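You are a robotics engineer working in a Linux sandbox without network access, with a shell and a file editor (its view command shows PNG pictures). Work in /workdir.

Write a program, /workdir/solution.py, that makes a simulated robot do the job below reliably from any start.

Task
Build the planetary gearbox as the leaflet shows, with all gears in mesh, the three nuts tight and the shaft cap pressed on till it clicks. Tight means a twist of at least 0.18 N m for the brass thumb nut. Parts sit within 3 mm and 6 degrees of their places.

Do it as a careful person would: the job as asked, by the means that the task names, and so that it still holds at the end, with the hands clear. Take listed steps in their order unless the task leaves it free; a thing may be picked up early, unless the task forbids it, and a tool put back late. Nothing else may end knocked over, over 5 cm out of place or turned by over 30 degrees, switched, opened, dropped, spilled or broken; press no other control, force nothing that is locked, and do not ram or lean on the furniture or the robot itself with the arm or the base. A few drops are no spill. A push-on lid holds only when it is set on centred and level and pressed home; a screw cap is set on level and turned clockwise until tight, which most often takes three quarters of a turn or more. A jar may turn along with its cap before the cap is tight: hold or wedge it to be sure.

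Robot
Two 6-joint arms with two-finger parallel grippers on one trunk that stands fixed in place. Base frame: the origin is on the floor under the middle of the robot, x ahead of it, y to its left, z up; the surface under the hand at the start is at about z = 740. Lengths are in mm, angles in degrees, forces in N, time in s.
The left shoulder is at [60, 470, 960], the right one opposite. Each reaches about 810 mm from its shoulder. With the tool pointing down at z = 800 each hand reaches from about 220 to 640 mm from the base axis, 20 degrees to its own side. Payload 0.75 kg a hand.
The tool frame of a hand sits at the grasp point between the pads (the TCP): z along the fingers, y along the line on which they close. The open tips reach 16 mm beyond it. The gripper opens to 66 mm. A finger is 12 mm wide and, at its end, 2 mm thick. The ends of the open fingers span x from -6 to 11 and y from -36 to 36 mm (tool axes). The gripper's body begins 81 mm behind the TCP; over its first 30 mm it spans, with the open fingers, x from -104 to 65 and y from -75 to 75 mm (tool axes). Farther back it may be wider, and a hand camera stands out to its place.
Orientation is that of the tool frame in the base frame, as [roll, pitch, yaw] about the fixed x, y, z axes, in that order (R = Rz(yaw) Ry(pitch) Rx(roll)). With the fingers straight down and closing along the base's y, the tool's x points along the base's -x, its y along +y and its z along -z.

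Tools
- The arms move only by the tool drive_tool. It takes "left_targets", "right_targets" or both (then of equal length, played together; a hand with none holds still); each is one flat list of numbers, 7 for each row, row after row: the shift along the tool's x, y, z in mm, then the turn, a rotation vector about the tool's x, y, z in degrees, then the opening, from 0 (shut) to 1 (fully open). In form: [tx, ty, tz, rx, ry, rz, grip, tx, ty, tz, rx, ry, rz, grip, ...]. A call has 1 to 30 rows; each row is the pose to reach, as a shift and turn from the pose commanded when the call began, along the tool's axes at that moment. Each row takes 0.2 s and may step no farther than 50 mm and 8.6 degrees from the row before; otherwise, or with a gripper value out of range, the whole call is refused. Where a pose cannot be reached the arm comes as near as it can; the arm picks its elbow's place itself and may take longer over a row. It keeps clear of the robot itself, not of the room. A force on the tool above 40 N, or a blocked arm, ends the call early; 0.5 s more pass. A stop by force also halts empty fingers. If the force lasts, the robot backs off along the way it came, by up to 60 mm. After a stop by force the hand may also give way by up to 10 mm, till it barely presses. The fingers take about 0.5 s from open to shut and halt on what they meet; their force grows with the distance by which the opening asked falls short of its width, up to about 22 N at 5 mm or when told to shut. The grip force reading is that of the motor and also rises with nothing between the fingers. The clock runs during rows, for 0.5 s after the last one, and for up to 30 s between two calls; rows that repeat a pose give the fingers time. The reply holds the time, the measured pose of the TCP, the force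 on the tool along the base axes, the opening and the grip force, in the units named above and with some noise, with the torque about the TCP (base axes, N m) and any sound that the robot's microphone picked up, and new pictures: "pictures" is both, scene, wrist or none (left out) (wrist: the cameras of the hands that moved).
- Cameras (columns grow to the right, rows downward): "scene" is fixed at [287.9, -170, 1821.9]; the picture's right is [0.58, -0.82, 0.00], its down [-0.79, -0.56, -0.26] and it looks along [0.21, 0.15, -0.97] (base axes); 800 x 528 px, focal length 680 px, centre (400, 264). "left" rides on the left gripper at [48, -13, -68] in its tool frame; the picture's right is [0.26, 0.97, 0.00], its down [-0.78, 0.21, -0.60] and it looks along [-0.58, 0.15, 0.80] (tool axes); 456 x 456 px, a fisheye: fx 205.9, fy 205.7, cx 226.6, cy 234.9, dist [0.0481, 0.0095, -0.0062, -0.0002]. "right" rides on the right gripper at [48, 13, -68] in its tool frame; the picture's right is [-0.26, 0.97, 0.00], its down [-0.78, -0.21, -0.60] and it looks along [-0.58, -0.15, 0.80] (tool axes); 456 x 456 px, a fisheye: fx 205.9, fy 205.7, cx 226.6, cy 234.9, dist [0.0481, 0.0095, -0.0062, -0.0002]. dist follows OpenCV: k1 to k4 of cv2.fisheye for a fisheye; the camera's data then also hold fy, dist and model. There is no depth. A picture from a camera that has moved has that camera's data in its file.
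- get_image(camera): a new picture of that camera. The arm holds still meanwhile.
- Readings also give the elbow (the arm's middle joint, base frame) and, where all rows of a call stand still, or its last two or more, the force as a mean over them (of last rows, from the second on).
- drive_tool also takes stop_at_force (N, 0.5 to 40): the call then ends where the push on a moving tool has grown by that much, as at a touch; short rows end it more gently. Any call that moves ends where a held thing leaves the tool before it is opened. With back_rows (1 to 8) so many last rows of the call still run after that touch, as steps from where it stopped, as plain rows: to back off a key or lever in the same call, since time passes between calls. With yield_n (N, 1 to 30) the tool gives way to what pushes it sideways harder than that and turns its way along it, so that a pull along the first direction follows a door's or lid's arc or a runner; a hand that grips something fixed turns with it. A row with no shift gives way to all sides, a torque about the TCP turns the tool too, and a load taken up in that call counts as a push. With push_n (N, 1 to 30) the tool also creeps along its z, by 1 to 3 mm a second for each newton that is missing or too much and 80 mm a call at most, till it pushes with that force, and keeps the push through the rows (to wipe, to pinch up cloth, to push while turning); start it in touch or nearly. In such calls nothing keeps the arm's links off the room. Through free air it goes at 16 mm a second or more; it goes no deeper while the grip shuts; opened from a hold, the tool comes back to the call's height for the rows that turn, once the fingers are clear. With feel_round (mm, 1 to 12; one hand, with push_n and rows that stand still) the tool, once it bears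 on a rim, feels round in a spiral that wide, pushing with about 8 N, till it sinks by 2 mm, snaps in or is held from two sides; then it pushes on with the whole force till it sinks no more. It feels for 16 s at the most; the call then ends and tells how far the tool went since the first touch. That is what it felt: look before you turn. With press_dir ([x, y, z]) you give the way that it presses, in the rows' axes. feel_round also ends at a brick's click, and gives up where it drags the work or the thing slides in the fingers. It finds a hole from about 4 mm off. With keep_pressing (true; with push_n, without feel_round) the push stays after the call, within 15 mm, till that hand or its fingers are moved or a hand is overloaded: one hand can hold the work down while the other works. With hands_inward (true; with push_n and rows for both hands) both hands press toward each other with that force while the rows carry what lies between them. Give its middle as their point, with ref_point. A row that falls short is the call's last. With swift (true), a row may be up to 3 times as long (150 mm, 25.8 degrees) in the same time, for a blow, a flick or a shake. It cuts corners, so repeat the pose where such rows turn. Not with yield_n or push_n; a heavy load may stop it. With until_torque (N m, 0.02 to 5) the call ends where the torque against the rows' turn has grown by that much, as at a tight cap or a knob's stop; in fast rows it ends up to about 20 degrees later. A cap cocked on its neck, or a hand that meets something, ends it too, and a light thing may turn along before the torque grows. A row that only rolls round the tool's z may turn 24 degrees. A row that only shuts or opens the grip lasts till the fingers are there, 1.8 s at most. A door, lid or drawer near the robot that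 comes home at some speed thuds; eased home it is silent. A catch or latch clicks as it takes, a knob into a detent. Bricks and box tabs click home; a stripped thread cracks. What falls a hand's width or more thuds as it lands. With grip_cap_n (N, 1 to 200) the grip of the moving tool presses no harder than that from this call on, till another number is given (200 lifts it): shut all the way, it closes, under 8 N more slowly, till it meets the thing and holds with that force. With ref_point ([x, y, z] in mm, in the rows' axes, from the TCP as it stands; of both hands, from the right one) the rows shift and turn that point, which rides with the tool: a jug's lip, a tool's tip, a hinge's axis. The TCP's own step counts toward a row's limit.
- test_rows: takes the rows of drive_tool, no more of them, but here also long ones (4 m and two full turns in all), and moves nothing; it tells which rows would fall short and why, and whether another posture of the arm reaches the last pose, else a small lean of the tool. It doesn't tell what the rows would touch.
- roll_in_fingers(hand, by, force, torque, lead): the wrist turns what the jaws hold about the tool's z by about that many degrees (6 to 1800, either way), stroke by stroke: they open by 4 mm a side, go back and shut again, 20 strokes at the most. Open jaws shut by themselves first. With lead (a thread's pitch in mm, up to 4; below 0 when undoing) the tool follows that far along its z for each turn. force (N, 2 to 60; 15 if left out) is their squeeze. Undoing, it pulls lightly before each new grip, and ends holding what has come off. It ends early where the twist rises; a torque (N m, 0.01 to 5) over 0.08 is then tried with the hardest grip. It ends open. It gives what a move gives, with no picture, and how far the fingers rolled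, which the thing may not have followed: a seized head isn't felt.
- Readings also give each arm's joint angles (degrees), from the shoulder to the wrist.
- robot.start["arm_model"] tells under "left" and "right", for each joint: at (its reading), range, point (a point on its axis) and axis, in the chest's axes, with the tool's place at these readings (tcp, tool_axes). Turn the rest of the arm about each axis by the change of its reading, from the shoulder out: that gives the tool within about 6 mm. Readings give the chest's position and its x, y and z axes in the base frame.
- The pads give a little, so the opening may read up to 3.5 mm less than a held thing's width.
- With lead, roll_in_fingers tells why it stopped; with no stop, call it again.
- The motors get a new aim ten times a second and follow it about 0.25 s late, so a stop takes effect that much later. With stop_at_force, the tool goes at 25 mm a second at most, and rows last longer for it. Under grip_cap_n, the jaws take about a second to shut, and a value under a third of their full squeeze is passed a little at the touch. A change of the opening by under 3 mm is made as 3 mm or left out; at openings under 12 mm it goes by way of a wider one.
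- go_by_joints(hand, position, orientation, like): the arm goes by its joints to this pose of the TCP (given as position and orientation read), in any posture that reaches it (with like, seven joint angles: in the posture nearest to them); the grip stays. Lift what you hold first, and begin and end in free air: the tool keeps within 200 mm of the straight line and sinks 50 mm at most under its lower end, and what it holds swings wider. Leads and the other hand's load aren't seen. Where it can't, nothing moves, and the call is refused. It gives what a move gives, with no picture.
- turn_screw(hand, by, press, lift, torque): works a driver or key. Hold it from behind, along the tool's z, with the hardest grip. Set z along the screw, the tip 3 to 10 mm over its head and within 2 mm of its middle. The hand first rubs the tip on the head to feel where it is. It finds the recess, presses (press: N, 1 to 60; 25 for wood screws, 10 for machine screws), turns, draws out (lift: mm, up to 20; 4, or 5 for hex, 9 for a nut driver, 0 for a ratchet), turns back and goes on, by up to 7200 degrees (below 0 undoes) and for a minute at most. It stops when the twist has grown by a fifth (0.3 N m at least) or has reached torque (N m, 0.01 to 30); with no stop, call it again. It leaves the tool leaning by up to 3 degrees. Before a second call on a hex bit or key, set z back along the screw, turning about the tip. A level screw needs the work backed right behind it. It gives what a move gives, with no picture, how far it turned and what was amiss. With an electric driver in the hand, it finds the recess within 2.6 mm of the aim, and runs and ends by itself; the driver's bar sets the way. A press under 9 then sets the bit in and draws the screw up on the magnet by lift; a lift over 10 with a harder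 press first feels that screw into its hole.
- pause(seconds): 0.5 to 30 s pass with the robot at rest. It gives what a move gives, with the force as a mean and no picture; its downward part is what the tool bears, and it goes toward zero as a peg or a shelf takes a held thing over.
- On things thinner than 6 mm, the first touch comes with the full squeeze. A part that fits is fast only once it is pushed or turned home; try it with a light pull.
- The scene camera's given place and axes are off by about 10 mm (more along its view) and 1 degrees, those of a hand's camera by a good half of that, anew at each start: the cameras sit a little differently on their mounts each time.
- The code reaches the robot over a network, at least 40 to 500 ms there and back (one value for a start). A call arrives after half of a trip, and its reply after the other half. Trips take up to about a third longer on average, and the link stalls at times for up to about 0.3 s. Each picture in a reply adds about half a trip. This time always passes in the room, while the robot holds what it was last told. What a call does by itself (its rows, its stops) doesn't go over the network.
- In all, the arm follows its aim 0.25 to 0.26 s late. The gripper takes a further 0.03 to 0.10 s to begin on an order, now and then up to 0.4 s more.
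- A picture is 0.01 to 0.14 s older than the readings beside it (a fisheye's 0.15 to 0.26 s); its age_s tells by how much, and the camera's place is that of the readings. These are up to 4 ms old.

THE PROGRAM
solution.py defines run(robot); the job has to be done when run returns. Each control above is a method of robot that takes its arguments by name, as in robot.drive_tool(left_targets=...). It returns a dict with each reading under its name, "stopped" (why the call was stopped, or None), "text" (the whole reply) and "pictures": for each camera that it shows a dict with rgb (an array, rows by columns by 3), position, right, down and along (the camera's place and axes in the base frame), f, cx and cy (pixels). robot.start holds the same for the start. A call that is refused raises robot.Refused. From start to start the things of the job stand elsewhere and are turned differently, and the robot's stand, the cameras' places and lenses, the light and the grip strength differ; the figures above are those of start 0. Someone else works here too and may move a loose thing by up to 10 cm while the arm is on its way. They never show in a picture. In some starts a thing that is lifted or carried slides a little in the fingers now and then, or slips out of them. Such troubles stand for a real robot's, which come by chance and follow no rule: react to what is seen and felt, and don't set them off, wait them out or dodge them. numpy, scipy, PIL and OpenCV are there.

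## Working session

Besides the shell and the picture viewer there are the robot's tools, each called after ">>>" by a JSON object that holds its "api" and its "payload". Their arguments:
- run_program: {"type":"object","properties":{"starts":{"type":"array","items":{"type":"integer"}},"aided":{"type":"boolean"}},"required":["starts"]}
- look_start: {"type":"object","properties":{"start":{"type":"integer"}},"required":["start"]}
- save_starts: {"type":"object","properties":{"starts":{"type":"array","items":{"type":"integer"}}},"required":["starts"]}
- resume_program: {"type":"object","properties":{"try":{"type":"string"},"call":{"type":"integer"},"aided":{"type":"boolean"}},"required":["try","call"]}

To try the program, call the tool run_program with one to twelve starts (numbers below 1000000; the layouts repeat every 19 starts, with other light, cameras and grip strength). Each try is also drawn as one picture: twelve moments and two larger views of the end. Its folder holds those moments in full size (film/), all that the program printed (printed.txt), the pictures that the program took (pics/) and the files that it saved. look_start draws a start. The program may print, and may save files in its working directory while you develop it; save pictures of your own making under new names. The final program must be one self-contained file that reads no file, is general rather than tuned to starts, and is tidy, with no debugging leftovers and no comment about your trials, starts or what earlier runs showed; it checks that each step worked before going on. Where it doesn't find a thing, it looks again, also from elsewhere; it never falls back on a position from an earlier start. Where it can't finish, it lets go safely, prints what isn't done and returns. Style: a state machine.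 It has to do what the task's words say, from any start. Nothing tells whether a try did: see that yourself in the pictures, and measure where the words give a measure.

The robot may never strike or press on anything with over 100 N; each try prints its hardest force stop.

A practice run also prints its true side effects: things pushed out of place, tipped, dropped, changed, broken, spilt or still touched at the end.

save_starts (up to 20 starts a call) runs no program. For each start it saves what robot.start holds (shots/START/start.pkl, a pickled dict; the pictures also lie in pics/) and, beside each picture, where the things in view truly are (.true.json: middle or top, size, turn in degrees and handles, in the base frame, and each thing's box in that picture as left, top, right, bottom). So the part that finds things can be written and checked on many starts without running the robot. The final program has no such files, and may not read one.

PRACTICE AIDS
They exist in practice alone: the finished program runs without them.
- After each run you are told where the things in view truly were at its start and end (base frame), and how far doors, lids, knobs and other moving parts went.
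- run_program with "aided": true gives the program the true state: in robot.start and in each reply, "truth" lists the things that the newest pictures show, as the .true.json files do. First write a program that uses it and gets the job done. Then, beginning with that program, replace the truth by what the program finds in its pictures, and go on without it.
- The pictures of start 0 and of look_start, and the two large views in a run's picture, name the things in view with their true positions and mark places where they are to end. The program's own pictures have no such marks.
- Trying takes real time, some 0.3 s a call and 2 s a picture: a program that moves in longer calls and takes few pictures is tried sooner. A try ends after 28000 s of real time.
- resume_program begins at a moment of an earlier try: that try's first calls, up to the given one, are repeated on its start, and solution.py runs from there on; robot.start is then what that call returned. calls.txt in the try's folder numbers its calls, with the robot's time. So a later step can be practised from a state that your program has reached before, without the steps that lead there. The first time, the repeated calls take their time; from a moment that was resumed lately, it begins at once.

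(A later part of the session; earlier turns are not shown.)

```bash
cd /workdir && f(){ awk '/== choose 13/{f=1} f' runs/048_start$1/notes.txt | grep -v -e seated -e PRINT -e ' near ' -e ' dry ' -e '== [lthia]' | awk '/ stroke /{n++; if(n%6) next} / nut /{m++; if(m%2) next} {print}' | cut -c1-200; }; f 5 | tail -n +8 | awk 'NR<45 || NR>70'; echo; f 6 | tail -42
```

```text
 592   base [ 0.04 -0.07 -0.25 -2.72  0.82  0.7 ] 0.6 116
 594   in hand [-0.45  0.17  0.34  2.03 -1.34 -1.81] 0.82 72
 594   base [ 0.   -0.04  0.34 -2.57  0.69 -0.97] 0.86 51
 608   lowered to 0.2 owed 2.2: 4.8(0.8 -0.3) 5.7(-1.3 0.7) 5.7(-1.0 0.1) 4.4(0.2 0.7) 4.3(0.0 1.2) 5.1(-0.2 -0.4) 5.0(-0.3 -0.0) 2.9(0.0 0.2) 2.5(-0.8 0.8) J 2.6(-0.4 -0.6) J 2.1(-0.3 -1.1) J 0.2(-0.
 612 == check 13 left t 1123.0
 613   base [-0.02  0.15  0.87 -2.76  2.29  1.34] 0.85 243
 614   base [-0.08 -0.08 -0.64 -1.65  7.37  4.13] 0.6 121
 615   base [ 0.02  0.11  0.51 -2.42  2.55  0.32] 0.77 108
 615   result [-0.11 -0.45  0.79] lean 0.06 yaw 28.55 0.63 166
 615   strokes left 23.02 33 46.0 [-40.  51.  59.  33.  69.  85.] holder [-28. -69.   0.] [ 43.  56.  70.  64.  20. 106.]
 621   touched 1.96 6.0
 623   nut [34.36 67.15 63.92] 0.87 82
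 642   stroke [-0.2  0.8 -0.1] [-0.3  0.2 -0. ] 24.4 0.05 17.4
 647   nut [33.21 68.15 62.99] 0.85 80
 654   stroke [-0.6  0.1  0.4] [-0.8  0.5 -0.1] 24.4 0.11 18.6
 663   nut [32.92 68.76 61.85] 1.0 94
 666   stroke [-0.4  0.2 -0.3] [-0.4  0.1 -0.8] 24.4 0.11 17.7
 678   stroke [0.1 0.1 0.3] [ 0.4  0.  -0.2] 24.6 0.08 18.6
 679   nut [33.09 68.93 60.8 ] 0.95 89
 690   stroke [-0.9  0.4 -0.6] [-0.6  0.3 -0.6] 24.6 0.08 17.9
 695   nut [32.36 69.6  60.26] 0.9 85
 702   stroke [-0.   0.8 -0.4] [-0.5  0.4 -0.8] 24.6 0.07 18.4
 711   nut [31.6  70.58 59.5 ] 0.94 88
 714   stroke [0.2 0.4 0.3] [ 0.3 -0.  -0.4] 24.6 0.06 14.4
 726   stroke [-1.  -1.1 -0.1] [ 2.2  0.1 -0.2] 24.8 0.28 18.3
 727   nut [31.18 71.14 58.19] 0.97 91
 738   stroke [-0.7 -0.1 -0.2] [-0.4  0.2 -1.1] 24.8 0.3 13.8
 750   stroke [ 0.  -0.   0.2] [-0.   0.5 -0.2] 24.6 0.41 17.7
 760   stop stopped in row 4 (left hand): the torque grew by the amount asked
 765   tightened 0.92 True
 765 == choose 14 left t 1471.0
 769   measured [-165.63 -254.21   -4.03] lean 0.0 yaw 0.21 0.64 160
 769   carry left 5.88  [-77.   2.  64.] lean 47 width 26 [-72.  64.  55.  53.  38.  98.] [-58.  55.  58.  41.  88.  60.]
 774   beside 0.45
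 775   gripped 0.45 24.4
 777   in hand [ 0.39  0.53  0.15  0.81 -0.66 -1.67] 0.87 75
 778   in hand [ 0.43  0.47  0.15  0.45 -0.43 -1.36] 0.9 79
 778   base [ 0.03 -0.18  2.64 -2.66  6.32 -0.94] 0.89 141
 780   in hand [ 0.44  0.47  0.15  0.7  -0.42 -1.18] 0.8 69
 780   base [ 0.24 -0.14  2.89 -3.88  5.28 -0.09] 0.69 192
 791   lowered to -0.5 owed 3.2: 3.4(-0.3 0.3) 3.4(-0.3 0.2) 3.3(-0.4 0.2) 3.3(-0.5 0.2) J 3.6(-1.3 0.1) J 0.4(-0.8 -1.7) 0.4(-0.8 -1.7) 0.4(-0.8 -1.6) J -0.5(-0.9 -1.3)
 795 == check 14 left t 1521.5
 796   base [-0.09 -0.38  2.35 -3.28  5.05 -0.37] 0.8 256
 797   base [-0.11 -0.45  2.7  -3.69  5.3  -0.03] 0.79 282
 968   tightened -0.65 True
 968 == choose 15 right t 1927.3
 974   measured [ -86.38 -314.29    4.03] lean 0.0 yaw 0.01 1.0 241
 974   carry right 10.22 relay [ -90. -100.    6.] lean 28 width 26 [ 25.  32. 111.  53.  28.  88.] [ 47.  49.  73.  25.  34. 138.]
 979   beside 0.24
 980   gripped 0.24 24.8
 982   in hand [-0.61  0.29  0.16  0.1   0.58  0.97] 0.84 75
 983   in hand [-0.66  0.26  0.16  0.22  0.45  1.54] 0.86 75
 990   laid -0.48
 999   measured [-89.1  -97.6    2.83] lean 0.0 yaw 0.0 0.77 218
 999   carry left 2.36  [ 36. -58.  64.] lean 33 width 26 [-55.  46.  83.  35.  28. 118.] [-47.  60.  42.  29.  63. 111.]
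1003   beside -0.12
1004   gripped -0.12 24.8
1006   in hand [ 0.24  0.31 -0.07  1.97 -1.    0.81] 0.8 75
1007   in hand [ 0.25  0.31 -0.07  2.   -0.91  0.59] 0.83 78
1007   base [-0.08 -0.23  1.45 -8.24  6.22  0.12] 0.83 154
1009   in hand [ 0.13  0.31 -0.07  2.09 -0.85  0.84] 0.95 89
1009   base [-0.07 -0.16  1.41 -8.28  6.2   0.54] 0.81 109
1018   lowered to -0.0 owed 2.7: 6.5(-0.7 -0.1) 4.6(-0.3 -0.5) 4.0(0.3 -0.1) 2.2(0.9 -0.7) 1.8(0.4 0.2) 0.9(0.4 0.6) -0.0(0.5 0.4)
1022 == check 15 left t 2028.9
1023   base [ 0.11 -0.2   0.3  -7.83  5.95 -0.25] 0.77 148
1024   base [-0.08 -0.18  1.04 -8.42  6.19 -0.17] 0.71 185
1025   base [ 0.15 -0.02  2.52 -8.25  5.44 -2.27] 0.81 112
1025   result [-1.61  0.37  3.46] lean 0.11 yaw -1.63 0.63 160
1025 !! it does not sit right
1025   carry left 2.28  [ 32. -58.  61.] lean 37 width 26 [ -36.   46.   71.  -22.   29. -152.] [ -36.   47.   70.  -21.   29. -152.]
1031   beside 0.51
1032   gripped 0.51 24.6
1034   in hand [-0.03 -0.22 -0.01  0.47 -0.74 -0.76] 0.92 83
1035   in hand [-0.   -0.32 -0.01  0.39 -0.68 -0.9 ] 0.91 83
1035   base [-0.03 -0.04  1.57 -4.8   4.86 -1.29] 0.2 26
1035 !! the base is not where it was
1035 == find_base 15 left t 2057.8
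1036 !! stopped in row 5 (left hand): the force on the tool passed its limit at 40 N (the readings are from after the stop)
1036 == recover 15 left t 2059.4
1038   in hand [-6.94 -6.14  0.01  0.68 -0.71 -1.21] 0.71 65
1039   in hand [-13.88 -11.91   0.02   0.35  -0.22  -1.6 ] 0.83 73
1039   base [-0.04  0.01  0.06 -2.21  4.52  1.91] 0.18 32
1039 !! the base is not where it was
1039 == find_base 15 left t 2064.2

 832   stop stopped in row 4 (left hand): the torque grew by the amount asked
 837   tightened 0.02 True
 837 == choose 14 left t 1784.6
 841   measured [ -89.79 -217.25    7.76] lean 0.0 yaw 0.0 0.99 232
 841   carry right 2.99  [-76.   2.  63.] lean 28 width 26 [ 16.  33. 108.  53.  28.  93.] [ 36.  50.  60.  32.  56. 114.]
 846   beside -0.15
 847   gripped -0.15 24.4
 849   in hand [-0.35  0.63  0.34  0.49  0.78  0.48] 0.91 80
 850   in hand [-0.3   0.53  0.34  0.27  0.27  0.48] 0.73 64
 850   base [-0.02  0.   -1.19 -2.18  0.17 -1.14] 0.14 29
 850 !! the base is not where it was
 850 == find_base 14 right t 1812.0
 851   base [ 0.02 -0.01 -0.56 -2.24 -1.06  0.02] 0.13 37
 851   base [  0.03  -0.06   1.54 -31.05   3.83   0.21] 0.49 133
 852   in hand [-0.33  0.53  0.34  0.18  0.3   0.54] 0.72 64
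 852   base [  0.04  -0.13  -1.23 -31.31   3.06  -0.16] 0.36 110
 852 !! the base is not where it was
 852 == find_base 14 right t 1818.5
 853   base [ -0.01  -0.02   1.86 -31.19   3.63   0.5 ] 0.42 91
 854   in hand [-0.34  0.52  0.34  0.14  0.15  0.39] 0.69 61
 854   base [  0.13  -0.13  -0.99 -31.47   2.75   0.09] 0.41 105
 856   in hand [-0.3   0.55  0.34  0.21  0.11  0.46] 0.76 67
 856   base [ -0.17  -0.19  -3.14 -31.18   3.15  -0.14] 0.41 95
 864   lowered to -0.1 owed 0.0: 9.6(-1.8 -1.7) 6.4(-0.1 0.2) 5.2(-0.3 0.1) 4.1(-0.5 0.2) 2.5(-0.5 0.1) -0.1(0.9 -0.4)
 868 == check 14 right t 1842.8
 869   base [  0.02  -0.19  -1.4  -30.85   3.08   0.  ] 0.3 115
 870   base [ -0.01  -0.02  -4.3  -30.7    3.14  -0.02] 0.33 112
 871   base [ -0.08  -0.18  -2.72 -31.34   3.15   0.26] 0.41 118
 871   result [-1.34  0.39 -0.5 ] lean 0.0 yaw -5.36 0.04 10
 871 !! it is not in its seat
 871 == search 14 right t 1849.5
 874   search 0.54@-138,11 0.27@-8,83 0.15@-6,117
 880   measured [-139.12   12.66   -0.97] lean 0.0 yaw 0.95 0.67 178
 880   carry left 2.31  [-107.    7.   64.] lean 33 width 26 [-59.  52.  72.  33.  30. 129.] [-60.  57.  48.  33.  59. 114.]
 886   beside -2.38
 892   beside 0.4
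 893   gripped 0.4 24.4
 895   in hand [-0.13 -0.39 -0.59  0.82 -0.45 -0.07] 0.74 67
 896   in hand [-0.08 -0.38 -0.59  0.8  -0.37 -0.22] 0.74 67
 896   base [  0.05  -0.02  -5.05 -31.71   2.9   -0.39] 0.37 73
 896 !! the base is not where it was
 896 == find_base 14 left t 1906.9
```

```bash
cd /workdir; ls; wc -l src/*.py
```

```text
build.py
dev
nt.sh
old
pics
runs
shots
solution.py
src
start0
v
   158 src/a_geom.py
   346 src/b_vision.py
   254 src/c_parts.py
   335 src/d_arm.py
   160 src/e_plan.py
   136 src/f_survey.py
   162 src/g_work.py
    98 src/h_skills.py
   503 src/z_run.py
  2152 total
```

```bash
cd /workdir; cat src/z_run.py
```

```text
# --------------------------------------------------------------------------------------
# The state machine. Each state does one step, checks it and returns the next state.
# --------------------------------------------------------------------------------------
SETBACKS_PER_SEAT = 14


class Job:
    def __init__(self, robot):
        self.robot, self.work = robot, Work()
        self.hands = [Hand(robot, "left"), Hand(robot, "right")]
        self.hands[0].partner, self.hands[1].partner = self.hands[::-1]
        self.step, self.setbacks, self.tries = 0, 0, collections.Counter()
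        self.part = self.carry = self.hand = None
        self.calibrated, self.doubts = False, []

    @property
    def seat(self):
        return SEATS[self.step]

    @property
    def first_turn(self):
        return FIRST_TURN * (self.seat.kind is NUT)

    @property
    def load(self):
        return apply(self.carry.held, self.part.kind.outline) if self.holding() else NO_LOAD

    def run(self, state):
        while state:
            note('==', state.__name__, self.step, self.hand and self.hand.side, 't', self.hands[0].reply['t'])  # dev
            dev_hook(self, state)  # dev
            try:
                state = state()
            except (Trouble, self.robot.Refused) as trouble:
                state = self.setback(trouble, self.recover)

    def setback(self, reason, state):
        """Count something that went wrong; go on with this state unless it has been too much."""
        print(f"{self.seat.kind.name}: {reason}")
        note('!!', reason)  # dev
        self.setbacks += 1
        return state if self.setbacks <= SETBACKS_PER_SEAT else self.give_up if self.setbacks <= SETBACKS_PER_SEAT + 3 else self.report

    # ----- helpers

    def count(self, what):
        """How often this has happened at the present seat, this time included."""
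        self.tries[what] += 1
        return self.tries[what]

    def nearest_hand(self, place):
        return min(self.hands, key=lambda hand: length(place - hand.shoulder[:3, 3]))

    def use(self, hand):
        """Make this the working hand, with the other one out of its way."""
        self.hand = hand
        self.park(hand.partner)

    def park(self, hand):
        if length(hand.tool[:3, 3] - hand.park_pose()[:3, 3]) > 40:
            hand.travel(hand.park_pose(), self.work.drums())

    def plan(self, part, relay=True):
        work = self.work
        for drums in (np.vstack([work.drums(part), work.pegs]), work.drums(part)):
            carry = plan_carry(self.hands, part, work.goals(self.seat), drums, self.first_turn, work.rests(part, self.hands) if relay else ())
            if carry and carry.cost < NO_WAY_COST:
                break
        return carry

    def views(self, place, side, at_base=False):
        """Three close pictures of a place with open fingers, the last from straight above."""
        hand, shots = self.hand, []
        hand.opening = FULL_GAP
        tool = hand.view_pose(place, place[2] + 36, -20.0 * side * hand.sign)
        ahead = ahead_of(tool)
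        for shift in (22 * UP - 55 * ahead, 10 * UP - 20 * ahead + 40 * side * np.cross(UP, ahead), ORIGIN):
            shots.append(hand.peek(hand.within_reach(shifted(tool, shift)), self.work.drums()))
            if at_base:
                before = self.work.base
                self.work.anchor(shots[-1], self.part)
                for shot in shots[:-1]:
                    shot.locate(self.work.base @ inverse(before) @ shot.camera, shot.mount)
        return shots

    def see_loose(self, shot):
        """Refit the part that the open fingers are above."""
        part = self.part
        fit = fit_shape([shot], part.kind.shape, part.frame, (0.01, 0.01, 2, 2, 2, 0.3), others=self.work.solids(part))
        shot.marks.append((part.kind.shape, fit.frame))  # dev
        note('  near', twist_between(part.frame, fit.frame)[2:], fit.share, fit.count, 'tool', apply(inverse(part.frame), apply(shot.tool, CORNER)) - apply(self.carry.hold.tool, CORNER))  # dev
        if fit.share < 0.35:
            raise Trouble("it is not between the fingers")
        part.frame = fit.frame

    def see_held(self, shot):
        """Refit where the part sits in the fingers; return whether it was seen there."""
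        kind, frame, tool = self.part.kind, shot.tool @ self.carry.held, shot.tool
        tilt = min(4.0, (kind.radius / 14) ** 2)
        spread = (0.01, 0.01, 4, 2, 2, 0.1) if kind is DOWEL else (tilt, tilt, 4, 2, 2, 1)
        expected = pose(frame[:3, 3], (tool @ self.carry.taken)[:3, :3]) if not kind.period else None
        fit = fit_shape([shot], kind.shape, frame, spread, expected=expected)
        if fit.share < 0.7:
            corner = tool @ pose(CORNER)
            starts = [start for pivot in ((0,) if kind is DOWEL else (0, -9, 9)) for slide in (0, -4, 4)
                      for start in tooth_phases(kind, corner @ pose(axes=about_y(pivot)) @ inverse(corner) @ shifted(frame, slide * ahead_of(tool)))]
            other = max((fit_shape([shot], kind.shape, start, spread, (6, 4, 2.5, 1.5, 1.5)) for start in starts), key=lambda fit: fit.count)
            fit = other if other.count > 1.15 * fit.count else fit
        if fit.share > 0.4:
            self.carry.held = inverse(tool) @ fit.frame
        self.part.frame = tool @ self.carry.held
        shot.marks.append((kind.shape, fit.frame))  # dev
        note('  in hand', twist_between(np.eye(4), self.carry.hold.tool @ self.carry.held), fit.share, fit.count)  # dev
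        return fit.share > 0.4

    def holding(self):
        return self.carry is not None and self.carry.hand.opening == 0 and -6 < self.carry.hand.gap - self.carry.hold.width < 3.5

    def let_go(self):
        hand = self.hand
        hand.relax()
        self.part.frame = hand.tool @ self.carry.held
        hand.grip(self.carry.hold.width + LEAVING_ROOM)
        self.carry = None
        hand.move(raised(hand.tool, 10), hand.lifted(hand.tool, 25), pace=10)

    # ----- states

    def calibrate(self):
        for hand in self.hands:
            hand.move(hand.park_pose(), pace=45)
        for hand in self.hands:
            calibrate(hand, self.setbacks)
            hand.move(raised(hand.tool, 60), hand.park_pose(), pace=45)
        left, right = (hand.from_robot((500, 0, 750)) for hand in self.hands)
        if length((left - right)[:2]) > 45:
            raise Trouble("the two cameras place the base differently")
        self.calibrated = True
        return self.survey

    def survey(self):
        """Look over the whole worktop and list the loose parts."""
        shots, work = [], self.work
        for hand in self.hands:
            self.use(hand)
            hand.opening = FULL_GAP
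            for x, y in SURVEY_SPOTS:
                place = work.base[:3, 3] + about_z(yaw_of(hand.shoulder)) @ (x, hand.sign * y, 0) + 12 * self.setbacks * toward(110.0 * self.setbacks)
                shots.append(hand.peek(hand.view_pose(place, 125), work.drums()))
        work.take_stock(shots)
        return self.choose

    def choose(self):
        """Pick the loose part that is handiest for the next seat."""
        parts = self.work.loose(self.seat.kind)
        if not parts:
            self.work.decoys = NO_DRUMS
            return self.setback("none is in sight", self.survey)
        carries = [self.plan(part, relay=False) for part in parts]
        self.part = parts[np.argmin([(carry.cost if carry else NO_WAY_COST) + length(part.place) / 100 for part, carry in zip(parts, carries)])]
        return self.locate

    def locate(self):
        """Measure the part from close by, with the hand that is to take it."""
        part, work = self.part, self.work
        carry = self.plan(part)
        hand = carry.hand if carry else self.nearest_hand(part.place)
        self.use(hand)
        shots = self.views(part.place, np.sign(hand.joints_for(part.frame @ carry.hold.tool)[5]) if carry else hand.side_of_wrist)
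        found = sight(part.kind, shots, part.middle, 130, work.taken(part))
        if not found:
            return self.setback("it is not where it was", self.search)
        rough = max(found, key=lambda pair: pair[0] - length((pair[1][:3, 3] - part.middle)[:2]) / 250)[1]
        if length((rough[:3, 3] - part.middle)[:2]) > 22:
            part.frame = rough
            return self.setback("it has been moved", self.locate)
        fit = measure(part.kind, shots, shifted(rough, max(0, part.place[2] - rough[2, 3] - 8) * UP), work.solids(part))
        for shot in shots:  # dev
            shot.marks.append((part.kind.shape, fit.frame))  # dev
        note('  measured', fit.frame[:3, 3], 'lean', lean_of(fit.frame), 'yaw', yaw_of(fit.frame), fit.share, fit.count)  # dev
        if fit.share < 0.45:
            if self.count("unclear") % 2 == 0:
                work.decoys = np.vstack([work.decoys, (*rough[:3, 3], 10.0)])
            return self.setback("its edges do not show clearly", self.search)
        part.frame = fit.frame
        self.carry = self.plan(part)
        if self.carry is None:
            return self.setback("neither hand can take it", self.search)
        return self.locate if self.carry.hand is not hand and self.count("other hand") % 2 else self.take

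    def search(self):
        """Look round the place where the part was last known, from higher up."""
        part, work = self.part, self.work
        self.use(self.nearest_hand(part.place))
        hand = self.hand
        hand.opening, self.carry = FULL_GAP, None
        shots = [hand.peek(hand.view_pose(part.place + 70 * toward(hand.bearing_to(part.place) + angle + 25 * self.setbacks), 140), work.drums(part))
                 for angle in (180, 70, -70)]
        found = sight(part.kind, shots, part.place, 220, work.taken(part))
        note('  search', *['%.2f@%d,%d' % (score, *frame[:2, 3]) for score, frame in found[:3]])  # dev
        searches = self.count("search")
        if found and found[0][0] > 0.22 and searches % 3:
            part.frame = found[0][1]
            return self.locate
        return self.check if self.tries["at seat"] and searches % 2 else self.survey

    def take(self):
        part, carry, work = self.part, self.carry, self.work
        self.use(carry.hand)
        hand, kind = self.hand, part.kind
        note('  carry', hand.side, carry.cost, 'relay' * carry.relay, carry.goal[:3, 3].round(), 'lean', carry.hold.lean, 'width', carry.hold.width,  # dev
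             hand.joints_for(part.frame @ carry.hold.tool).round(), hand.joints_for(carry.goal @ carry.hold.tool).round())  # dev
        hand.opening = min(FULL_GAP, carry.hold.width + TAKING_ROOM)
        top = part.drums[:, 2].max() - apply(part.frame @ carry.hold.tool, CORNER)[2]
        self.see_loose(hand.travel(raised(part.frame @ carry.hold.tool, np.clip(top, 9, 40) + 16), work.drums(), look=True))
        for _ in range(3):
            self.see_loose(hand.move(raised(part.frame @ carry.hold.tool, 11), pace=12, look=True))
            above = hand.settle(CORNER, apply(part.frame @ carry.hold.tool, CORNER))
            note('  beside', above)  # dev
            if -1.8 < above < 1.8:
                break
            if _ < 2:
                hand.move(raised(hand.tool, 10), raised(hand.tool, 25), pace=12)
        if above > 3:
            raise Trouble("the fingers do not get down beside it")
        hand.grip(0)
        carry.held = carry.taken = inverse(hand.tool) @ part.frame
        carry.held[1, 3] -= apply(carry.held, carry.hold.point)[1]
        note('  gripped', above, hand.gap)  # dev
        if not self.holding():
            raise Trouble("the fingers have not got it")
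        self.tries["at seat"], carry.lifted = 0, True
        hand.move(raised(hand.tool, 8), hand.lifted(hand.tool, 25), pace=8)
        self.see_held(hand.move(hand.lifted(hand.tool, 15), look=True))
        if not self.holding():
            raise Trouble("it has slipped out of the fingers")
        return self.lay_down if carry.relay else self.hover

    def lay_down(self):
        """Stand the part on a bare patch, to take it again with another hold or the other hand."""
        hand, carry, part = self.hand, self.carry, self.part
        self.see_held(hand.travel(raised(carry.goal @ inverse(carry.held), 30), self.work.drums(part), self.load, look=True))
        tool = carry.goal @ inverse(carry.held)
        hand.move(raised(tool, 12), pace=12)
        foot = apply(carry.held, -part.kind.depth / 2 * UP)
        above = hand.settle(foot, apply(tool, foot), BOARD - TABLE + 5)
        note('  laid', above)  # dev
        self.let_go()
        return self.locate if self.count("laid down") < 3 else self.setback("it had to be laid down once more", self.locate)

    def put_aside(self):
        """Find a place for a part that sits badly in the fingers."""
        hand, carry, drums = self.hand, self.carry, self.work.drums(self.part)
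        ways = [way_to_leave(hand, inverse(carry.held), carry.hold.width, frames, drums, hand.side_of_wrist)
                for frames in self.work.rests(self.part, self.hands)]
        ways = [way for way in ways if way[1] is not None]
        if not ways:
            raise Trouble("there is no place to lay it down")
        carry.goal, carry.relay = min(ways, key=lambda way: way[0])[1], True
        return self.lay_down

    def hover(self):
        """Bring the part over its seat, and measure both."""
        hand, carry, part, seat, work = self.hand, self.carry, self.part, self.seat, self.work
        goal = way_to_leave(hand, inverse(carry.held), carry.hold.width, work.goals(seat), work.drums(part), hand.side_of_wrist, self.first_turn)[1]
        if goal is None:
            return self.setback("it cannot be seated as it is held", self.put_aside)
        carry.goal = goal
        tool = self.over_seat(seat.rim + 22)
        shot = hand.peek(shifted(tool, -min(28, part.kind.radius + 12) * ahead_of(tool)), work.drums(part), self.load)
        self.see_held(shot)
        if not work.anchor(shot):
            return self.setback("the base is not where it was", self.find_base)
        work.follow([shot])
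        high = max(seat.rim + 18, (hand.tool @ carry.held)[2, 3] - work.seat_frames(seat)[1][2, 3])
        hand.move(*(self.over_seat(rise) for rise in (high, (high + seat.rim + 18) / 2, seat.rim + 18)), pace=12)
        shot = hand.move(self.over_seat(seat.rim + 7), pace=10, look=True)
        self.see_held(shot)
        work.anchor(shot, reaches=(6, 4, 2.5, 1.5, 1.5))
        return self.insert

    def over_seat(self, rise):
        """The tool's pose that holds the part so high over its seat, turned about as planned."""
        mouth = self.work.seat_frames(self.seat)[0]
        period = 10 if self.part.kind is CRANK else self.part.kind.period or 0.5
        angle = yaw_of(self.carry.goal) - yaw_of(mouth)
        return raised(spun(mouth, angle - wrap(angle, period)), rise) @ inverse(self.carry.held)

    def find_base(self):
        hand, work = self.hand, self.work
        place = work.base[:3, 3] + 60 * toward(hand.bearing_to(ORIGIN) + 180 + 50 * self.setbacks)
        shot = hand.peek(hand.view_pose(place, 190), work.drums(self.part), self.load)
        if not work.anchor(shot):
            middle, before = find_disc(shot, 0.0), work.base
            for angle in (0, -8, 8, -16, 16, -24, 24) if middle is not None else ():
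                work.move_base(pose(np.r_[middle[:2], 0], about_z(yaw_of(before) + angle)))
                if work.anchor(shot):
                    break
            else:
                work.move_base(before)
        return self.hover

    def insert(self):
        hand, carry, part, seat, work = self.hand, self.carry, self.part, self.seat, self.work
        mouth, bottom = (apply(frame, -part.kind.depth * UP) for frame in work.seat_frames(seat))
        pecks = self.count("peck")
        aside = 0.7 * (pecks > 2) * toward(110.0 * pecks)
        foot = apply(carry.held, -part.kind.depth * UP)
        rise = feel_in(hand, foot, mouth + aside, bottom, seat)
        if not self.holding():
            raise Trouble("it has slipped out of the fingers")
        if rise > seat.entered:
            hand.relax()
            hand.move(raised(hand.tool, 8), pace=8)
            return self.hover if pecks % 4 else self.setback("it does not go in", self.put_aside)
        if self.first_turn:
            axis = pose(apply(hand.tool, foot))
            hand.sweep([spun(axis, -angle) @ inverse(axis) @ hand.tool for angle in np.linspace(0, self.first_turn, 7)], 0.0)
        self.count("at seat")
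        self.let_go()
        return self.check

    def check(self):
        """See that the part which was let go sits where it should."""
        part, seat, work, kind = self.part, self.seat, self.work, self.part.kind
        yaw = yaw_of(part.frame)
        shots = self.views(work.seat_frames(seat)[1][:3, 3], self.hand.side_of_wrist, at_base=True)
        mouth, rest = work.seat_frames(seat)
        starts = [start for rise in np.arange(0, seat.rim + 3, 5.0) for start in tooth_phases(kind, pose(mouth[:3, 3] + rise * UP, about_z(yaw)))]
        fit = best_fit(shots, kind, starts, work.solids(part), min(3.0, (kind.radius / 14) ** 2), (5, 3, 2, 1.5, 1.5))
        off = apply(inverse(rest), fit.frame[:3, 3])
        for shot in shots:  # dev
            shot.marks.append((kind.shape, fit.frame, work.solids(part)))  # dev
        note('  result', off, 'lean', lean_of(fit.frame), 'yaw', yaw_of(fit.frame), fit.share, fit.count)  # dev
        if fit.share < 0.4:
            return self.setback("it is not in its seat", self.search)
        part.frame = fit.frame
        if length(off[:2]) > 3.3 or abs(off[2]) > 2.6 or lean_of(fit.frame) > (9 if kind.radius < 15 else 5):
            self.carry = self.plan(part)
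            return self.setback("it does not sit right", self.take if self.carry else self.locate)
        part.seat, part.frame = seat, pose(fit.frame[:3, 3], work.base[:3, :3] @ about_z(yaw_of(fit.frame) - yaw_of(work.base)))
        work.follow(shots)
        return self.tighten if kind is NUT else self.press_cap if kind is CAP else self.advance

    def advance(self):
        self.step, self.setbacks, self.tries, self.part = self.step + 1, 0, collections.Counter(), None
        for hand in self.hands:
            hand.heard = ""
        return self.choose if self.step < len(SEATS) else self.finish

    def tighten(self):
        """One hand presses on the rim of the base while the other runs the nut down and tightens it."""
        part, work = self.part, self.work
        cost, hand, swing, hold = self.plan_tightening()
        note('  strokes', hand.side, cost, swing[0], swing[1] - swing[2], hand.joints_for(nut_tool(part.place, swing[1], swing[0])).round(),  # dev
             'holder', apply(hold, CORNER).round(), hand.partner.joints_for(hold).round())  # dev
        self.use(hand)
        hand.opening = STROKE_GAP + 2
        strokes = Strokes(hand, part.place.copy(), *swing)
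        self.see_nut(hand.peek(raised(strokes.tools()[0], 25), work.drums()), strokes)
        touch(hand.partner, hold, work.drums())
        hand.partner.press(CORNER, 12.0)
        self.see_nut(hand.move(raised(strokes.tools()[0], 12), pace=12, look=True), strokes)
        hand.settle(CORNER, apply(strokes.tools()[0], CORNER))
        if not strokes.rehearse():
            raise Trouble("the hand does not swing evenly about it")
        rise = self.run_down(strokes)
        for _ in range(12):
            strokes.turn(28)
        tight = self.is_tight(strokes)
        hand.grip(STROKE_GAP)
        for each in self.hands:
            each.relax()
            each.move(raised(each.tool, 10), each.lifted(each.tool, 30), pace=12)
        note('  tightened', rise, tight)  # dev
        if rise > 1.5:
            return self.setback("it has not run down", self.tighten)
        if not tight and self.count("not tight") < 3:
            return self.tighten
        if not tight:
            self.doubts.append(f"the twist on nut {len(work.seated(NUT))} was not felt to reach {NUT_TORQUE} N m")
        return self.advance

    def plan_tightening(self):
        """(cost, the hand that turns the nut, its swing, the pose in which the other hand holds the base down)"""
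        part, work, plans = self.part, self.work, []
        rim = [apply(work.base, 76 * toward(angle)) for angle in np.arange(0.0, 360.0, 10.0) if abs(wrap(angle, 120)) < 35]
        for hand in self.hands:
            cost, *swing = plan_strokes(hand, np.r_[part.place[:2], NUT_SEATED], work.drums(part))
            if np.isfinite(cost):
                swept = np.vstack([gripper_hull(tool, STROKE_GAP) for tool in Strokes(hand, part.place, *swing).tools()])
                hold_cost, hold = plan_touch(hand.partner, rim, work.drums()[1:], swept)
                plans.append((cost + hold_cost / 2, hand, swing, hold))
        best = min(plans, key=lambda plan: plan[0], default=(np.inf,))
        if not np.isfinite(best[0]):
            raise Trouble("the hands cannot both get at the base")
        return best

    def see_nut(self, shot, strokes):
        """Refit the nut on its stud; return how high above its seat it is."""
        fit = fit_shape([shot], NUT.shape, pose(strokes.top), (0.01, 0.01, 0.01, 3, 3, 1.5), (7, 4, 2.5, 1.5))
        shot.marks.append((NUT.shape, fit.frame))  # dev
        note('  nut', fit.frame[:3, 3], fit.share, fit.count)  # dev
        if fit.share < 0.4:
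            raise Trouble("it is not seen on its stud")
        self.part.frame, strokes.top = fit.frame, fit.frame[:3, 3].copy()
        return strokes.top[2] - NUT_SEATED

    def run_down(self, strokes):
        """Turn the nut till the twist rises or it must have reached the cover; return how high above its seat it is."""
        span, twists = strokes.first - strokes.last, []
        rise = strokes.top[2] - NUT_SEATED
        for count in range(int((max(rise, 0) + 2.5) / THREAD_PITCH * 360 / span)):
            twist, shot = strokes.turn(look=count % 4 == 3)
            twists.append(twist)
            if shot:
                rise = self.see_nut(shot, strokes)
                if rise < 1.5 and len(twists) > 10 and min(twists[-3:]) > np.median(twists[:-3]) + 0.05:
                    break
        return rise

    def is_tight(self, strokes):
        """Whether a slow turn is stopped by the twist that the task asks for."""
        for _ in range(3):
            try:
                strokes.turn(28, until_torque=NUT_TORQUE)
            except Trouble as stop:
                note('  stop', stop)  # dev
                if "torque" not in str(stop):
                    raise
                return True
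        return False

    def press_cap(self):
        """Press on the cap with shut fingers, harder and harder, till it clicks."""
        part, work = self.part, self.work
        if not self.clicked():
            plans = [(*plan_touch(hand, [part.place], work.drums(part)), hand) for hand in self.hands]
            _, tool, hand = min(plans, key=lambda plan: plan[0] + 2 * (plan[2] is not self.hand))
            self.use(hand)
            touch(hand, tool, work.drums())
            for force in range(6, 27, 4):
                hand.press(CORNER, force)
                note('  pressed', force, hand.lift, hand.heard)  # dev
                if self.clicked():
                    break
            hand.relax()
            hand.move(hand.lifted(hand.tool, 25), pace=12)
        if self.clicked():
            return self.advance
        part.seat = None
        return self.setback("it has not clicked", self.check)

    def clicked(self):
        return any(sound in hand.heard for hand in self.hands for sound in ("snap", "click"))

    def recover(self):
        """After a stop: lift both hands clear, and go on from what they hold."""
        holding, below = self.holding(), self.hand and self.hand.tool[:2, 3]
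        for hand in self.hands:
            if hand.tool[2, 3] < 120 or not self.calibrated:
                if hand is self.hand and not holding:
                    hand.grip(max(hand.opening, hand.gap + LEAVING_ROOM))
                hand.move(raised(hand.tool, 8), hand.lifted(hand.tool, 35), pace=12)
        if not self.calibrated:
            return self.calibrate
        if holding:
            self.see_held(self.hand.grip(0, look=True))
            return self.put_aside if self.carry.relay else self.hover
        if self.part is None:
            return self.survey
        if self.part.seat:
            return self.tighten if self.part.kind is NUT else self.press_cap
        dropped, self.carry = self.carry and self.carry.lifted, None
        if dropped:
            self.part.frame = pose(np.r_[below, BOARD + self.part.kind.depth])
        return self.check if self.tries["at seat"] else self.search if dropped else self.locate

    def give_up(self):
        """Lay down what is held, and take the hands away."""
        if self.holding():
            self.put_aside()()
        return self.finish

    def finish(self):
        for hand in self.hands:
            self.park(hand)
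        return self.report

    def report(self):
        for seat in SEATS[self.step:]:
            print(f"Not done: the {seat.kind.name} at {np.round(seat.place[:2]).tolist()} on the base")
        for doubt in self.doubts:
            print("Unsure:", doubt)
        if self.step == len(SEATS):
            print("The gearbox is built.")


def run(robot):
    job = Job(robot)
    job.run(job.calibrate)
```

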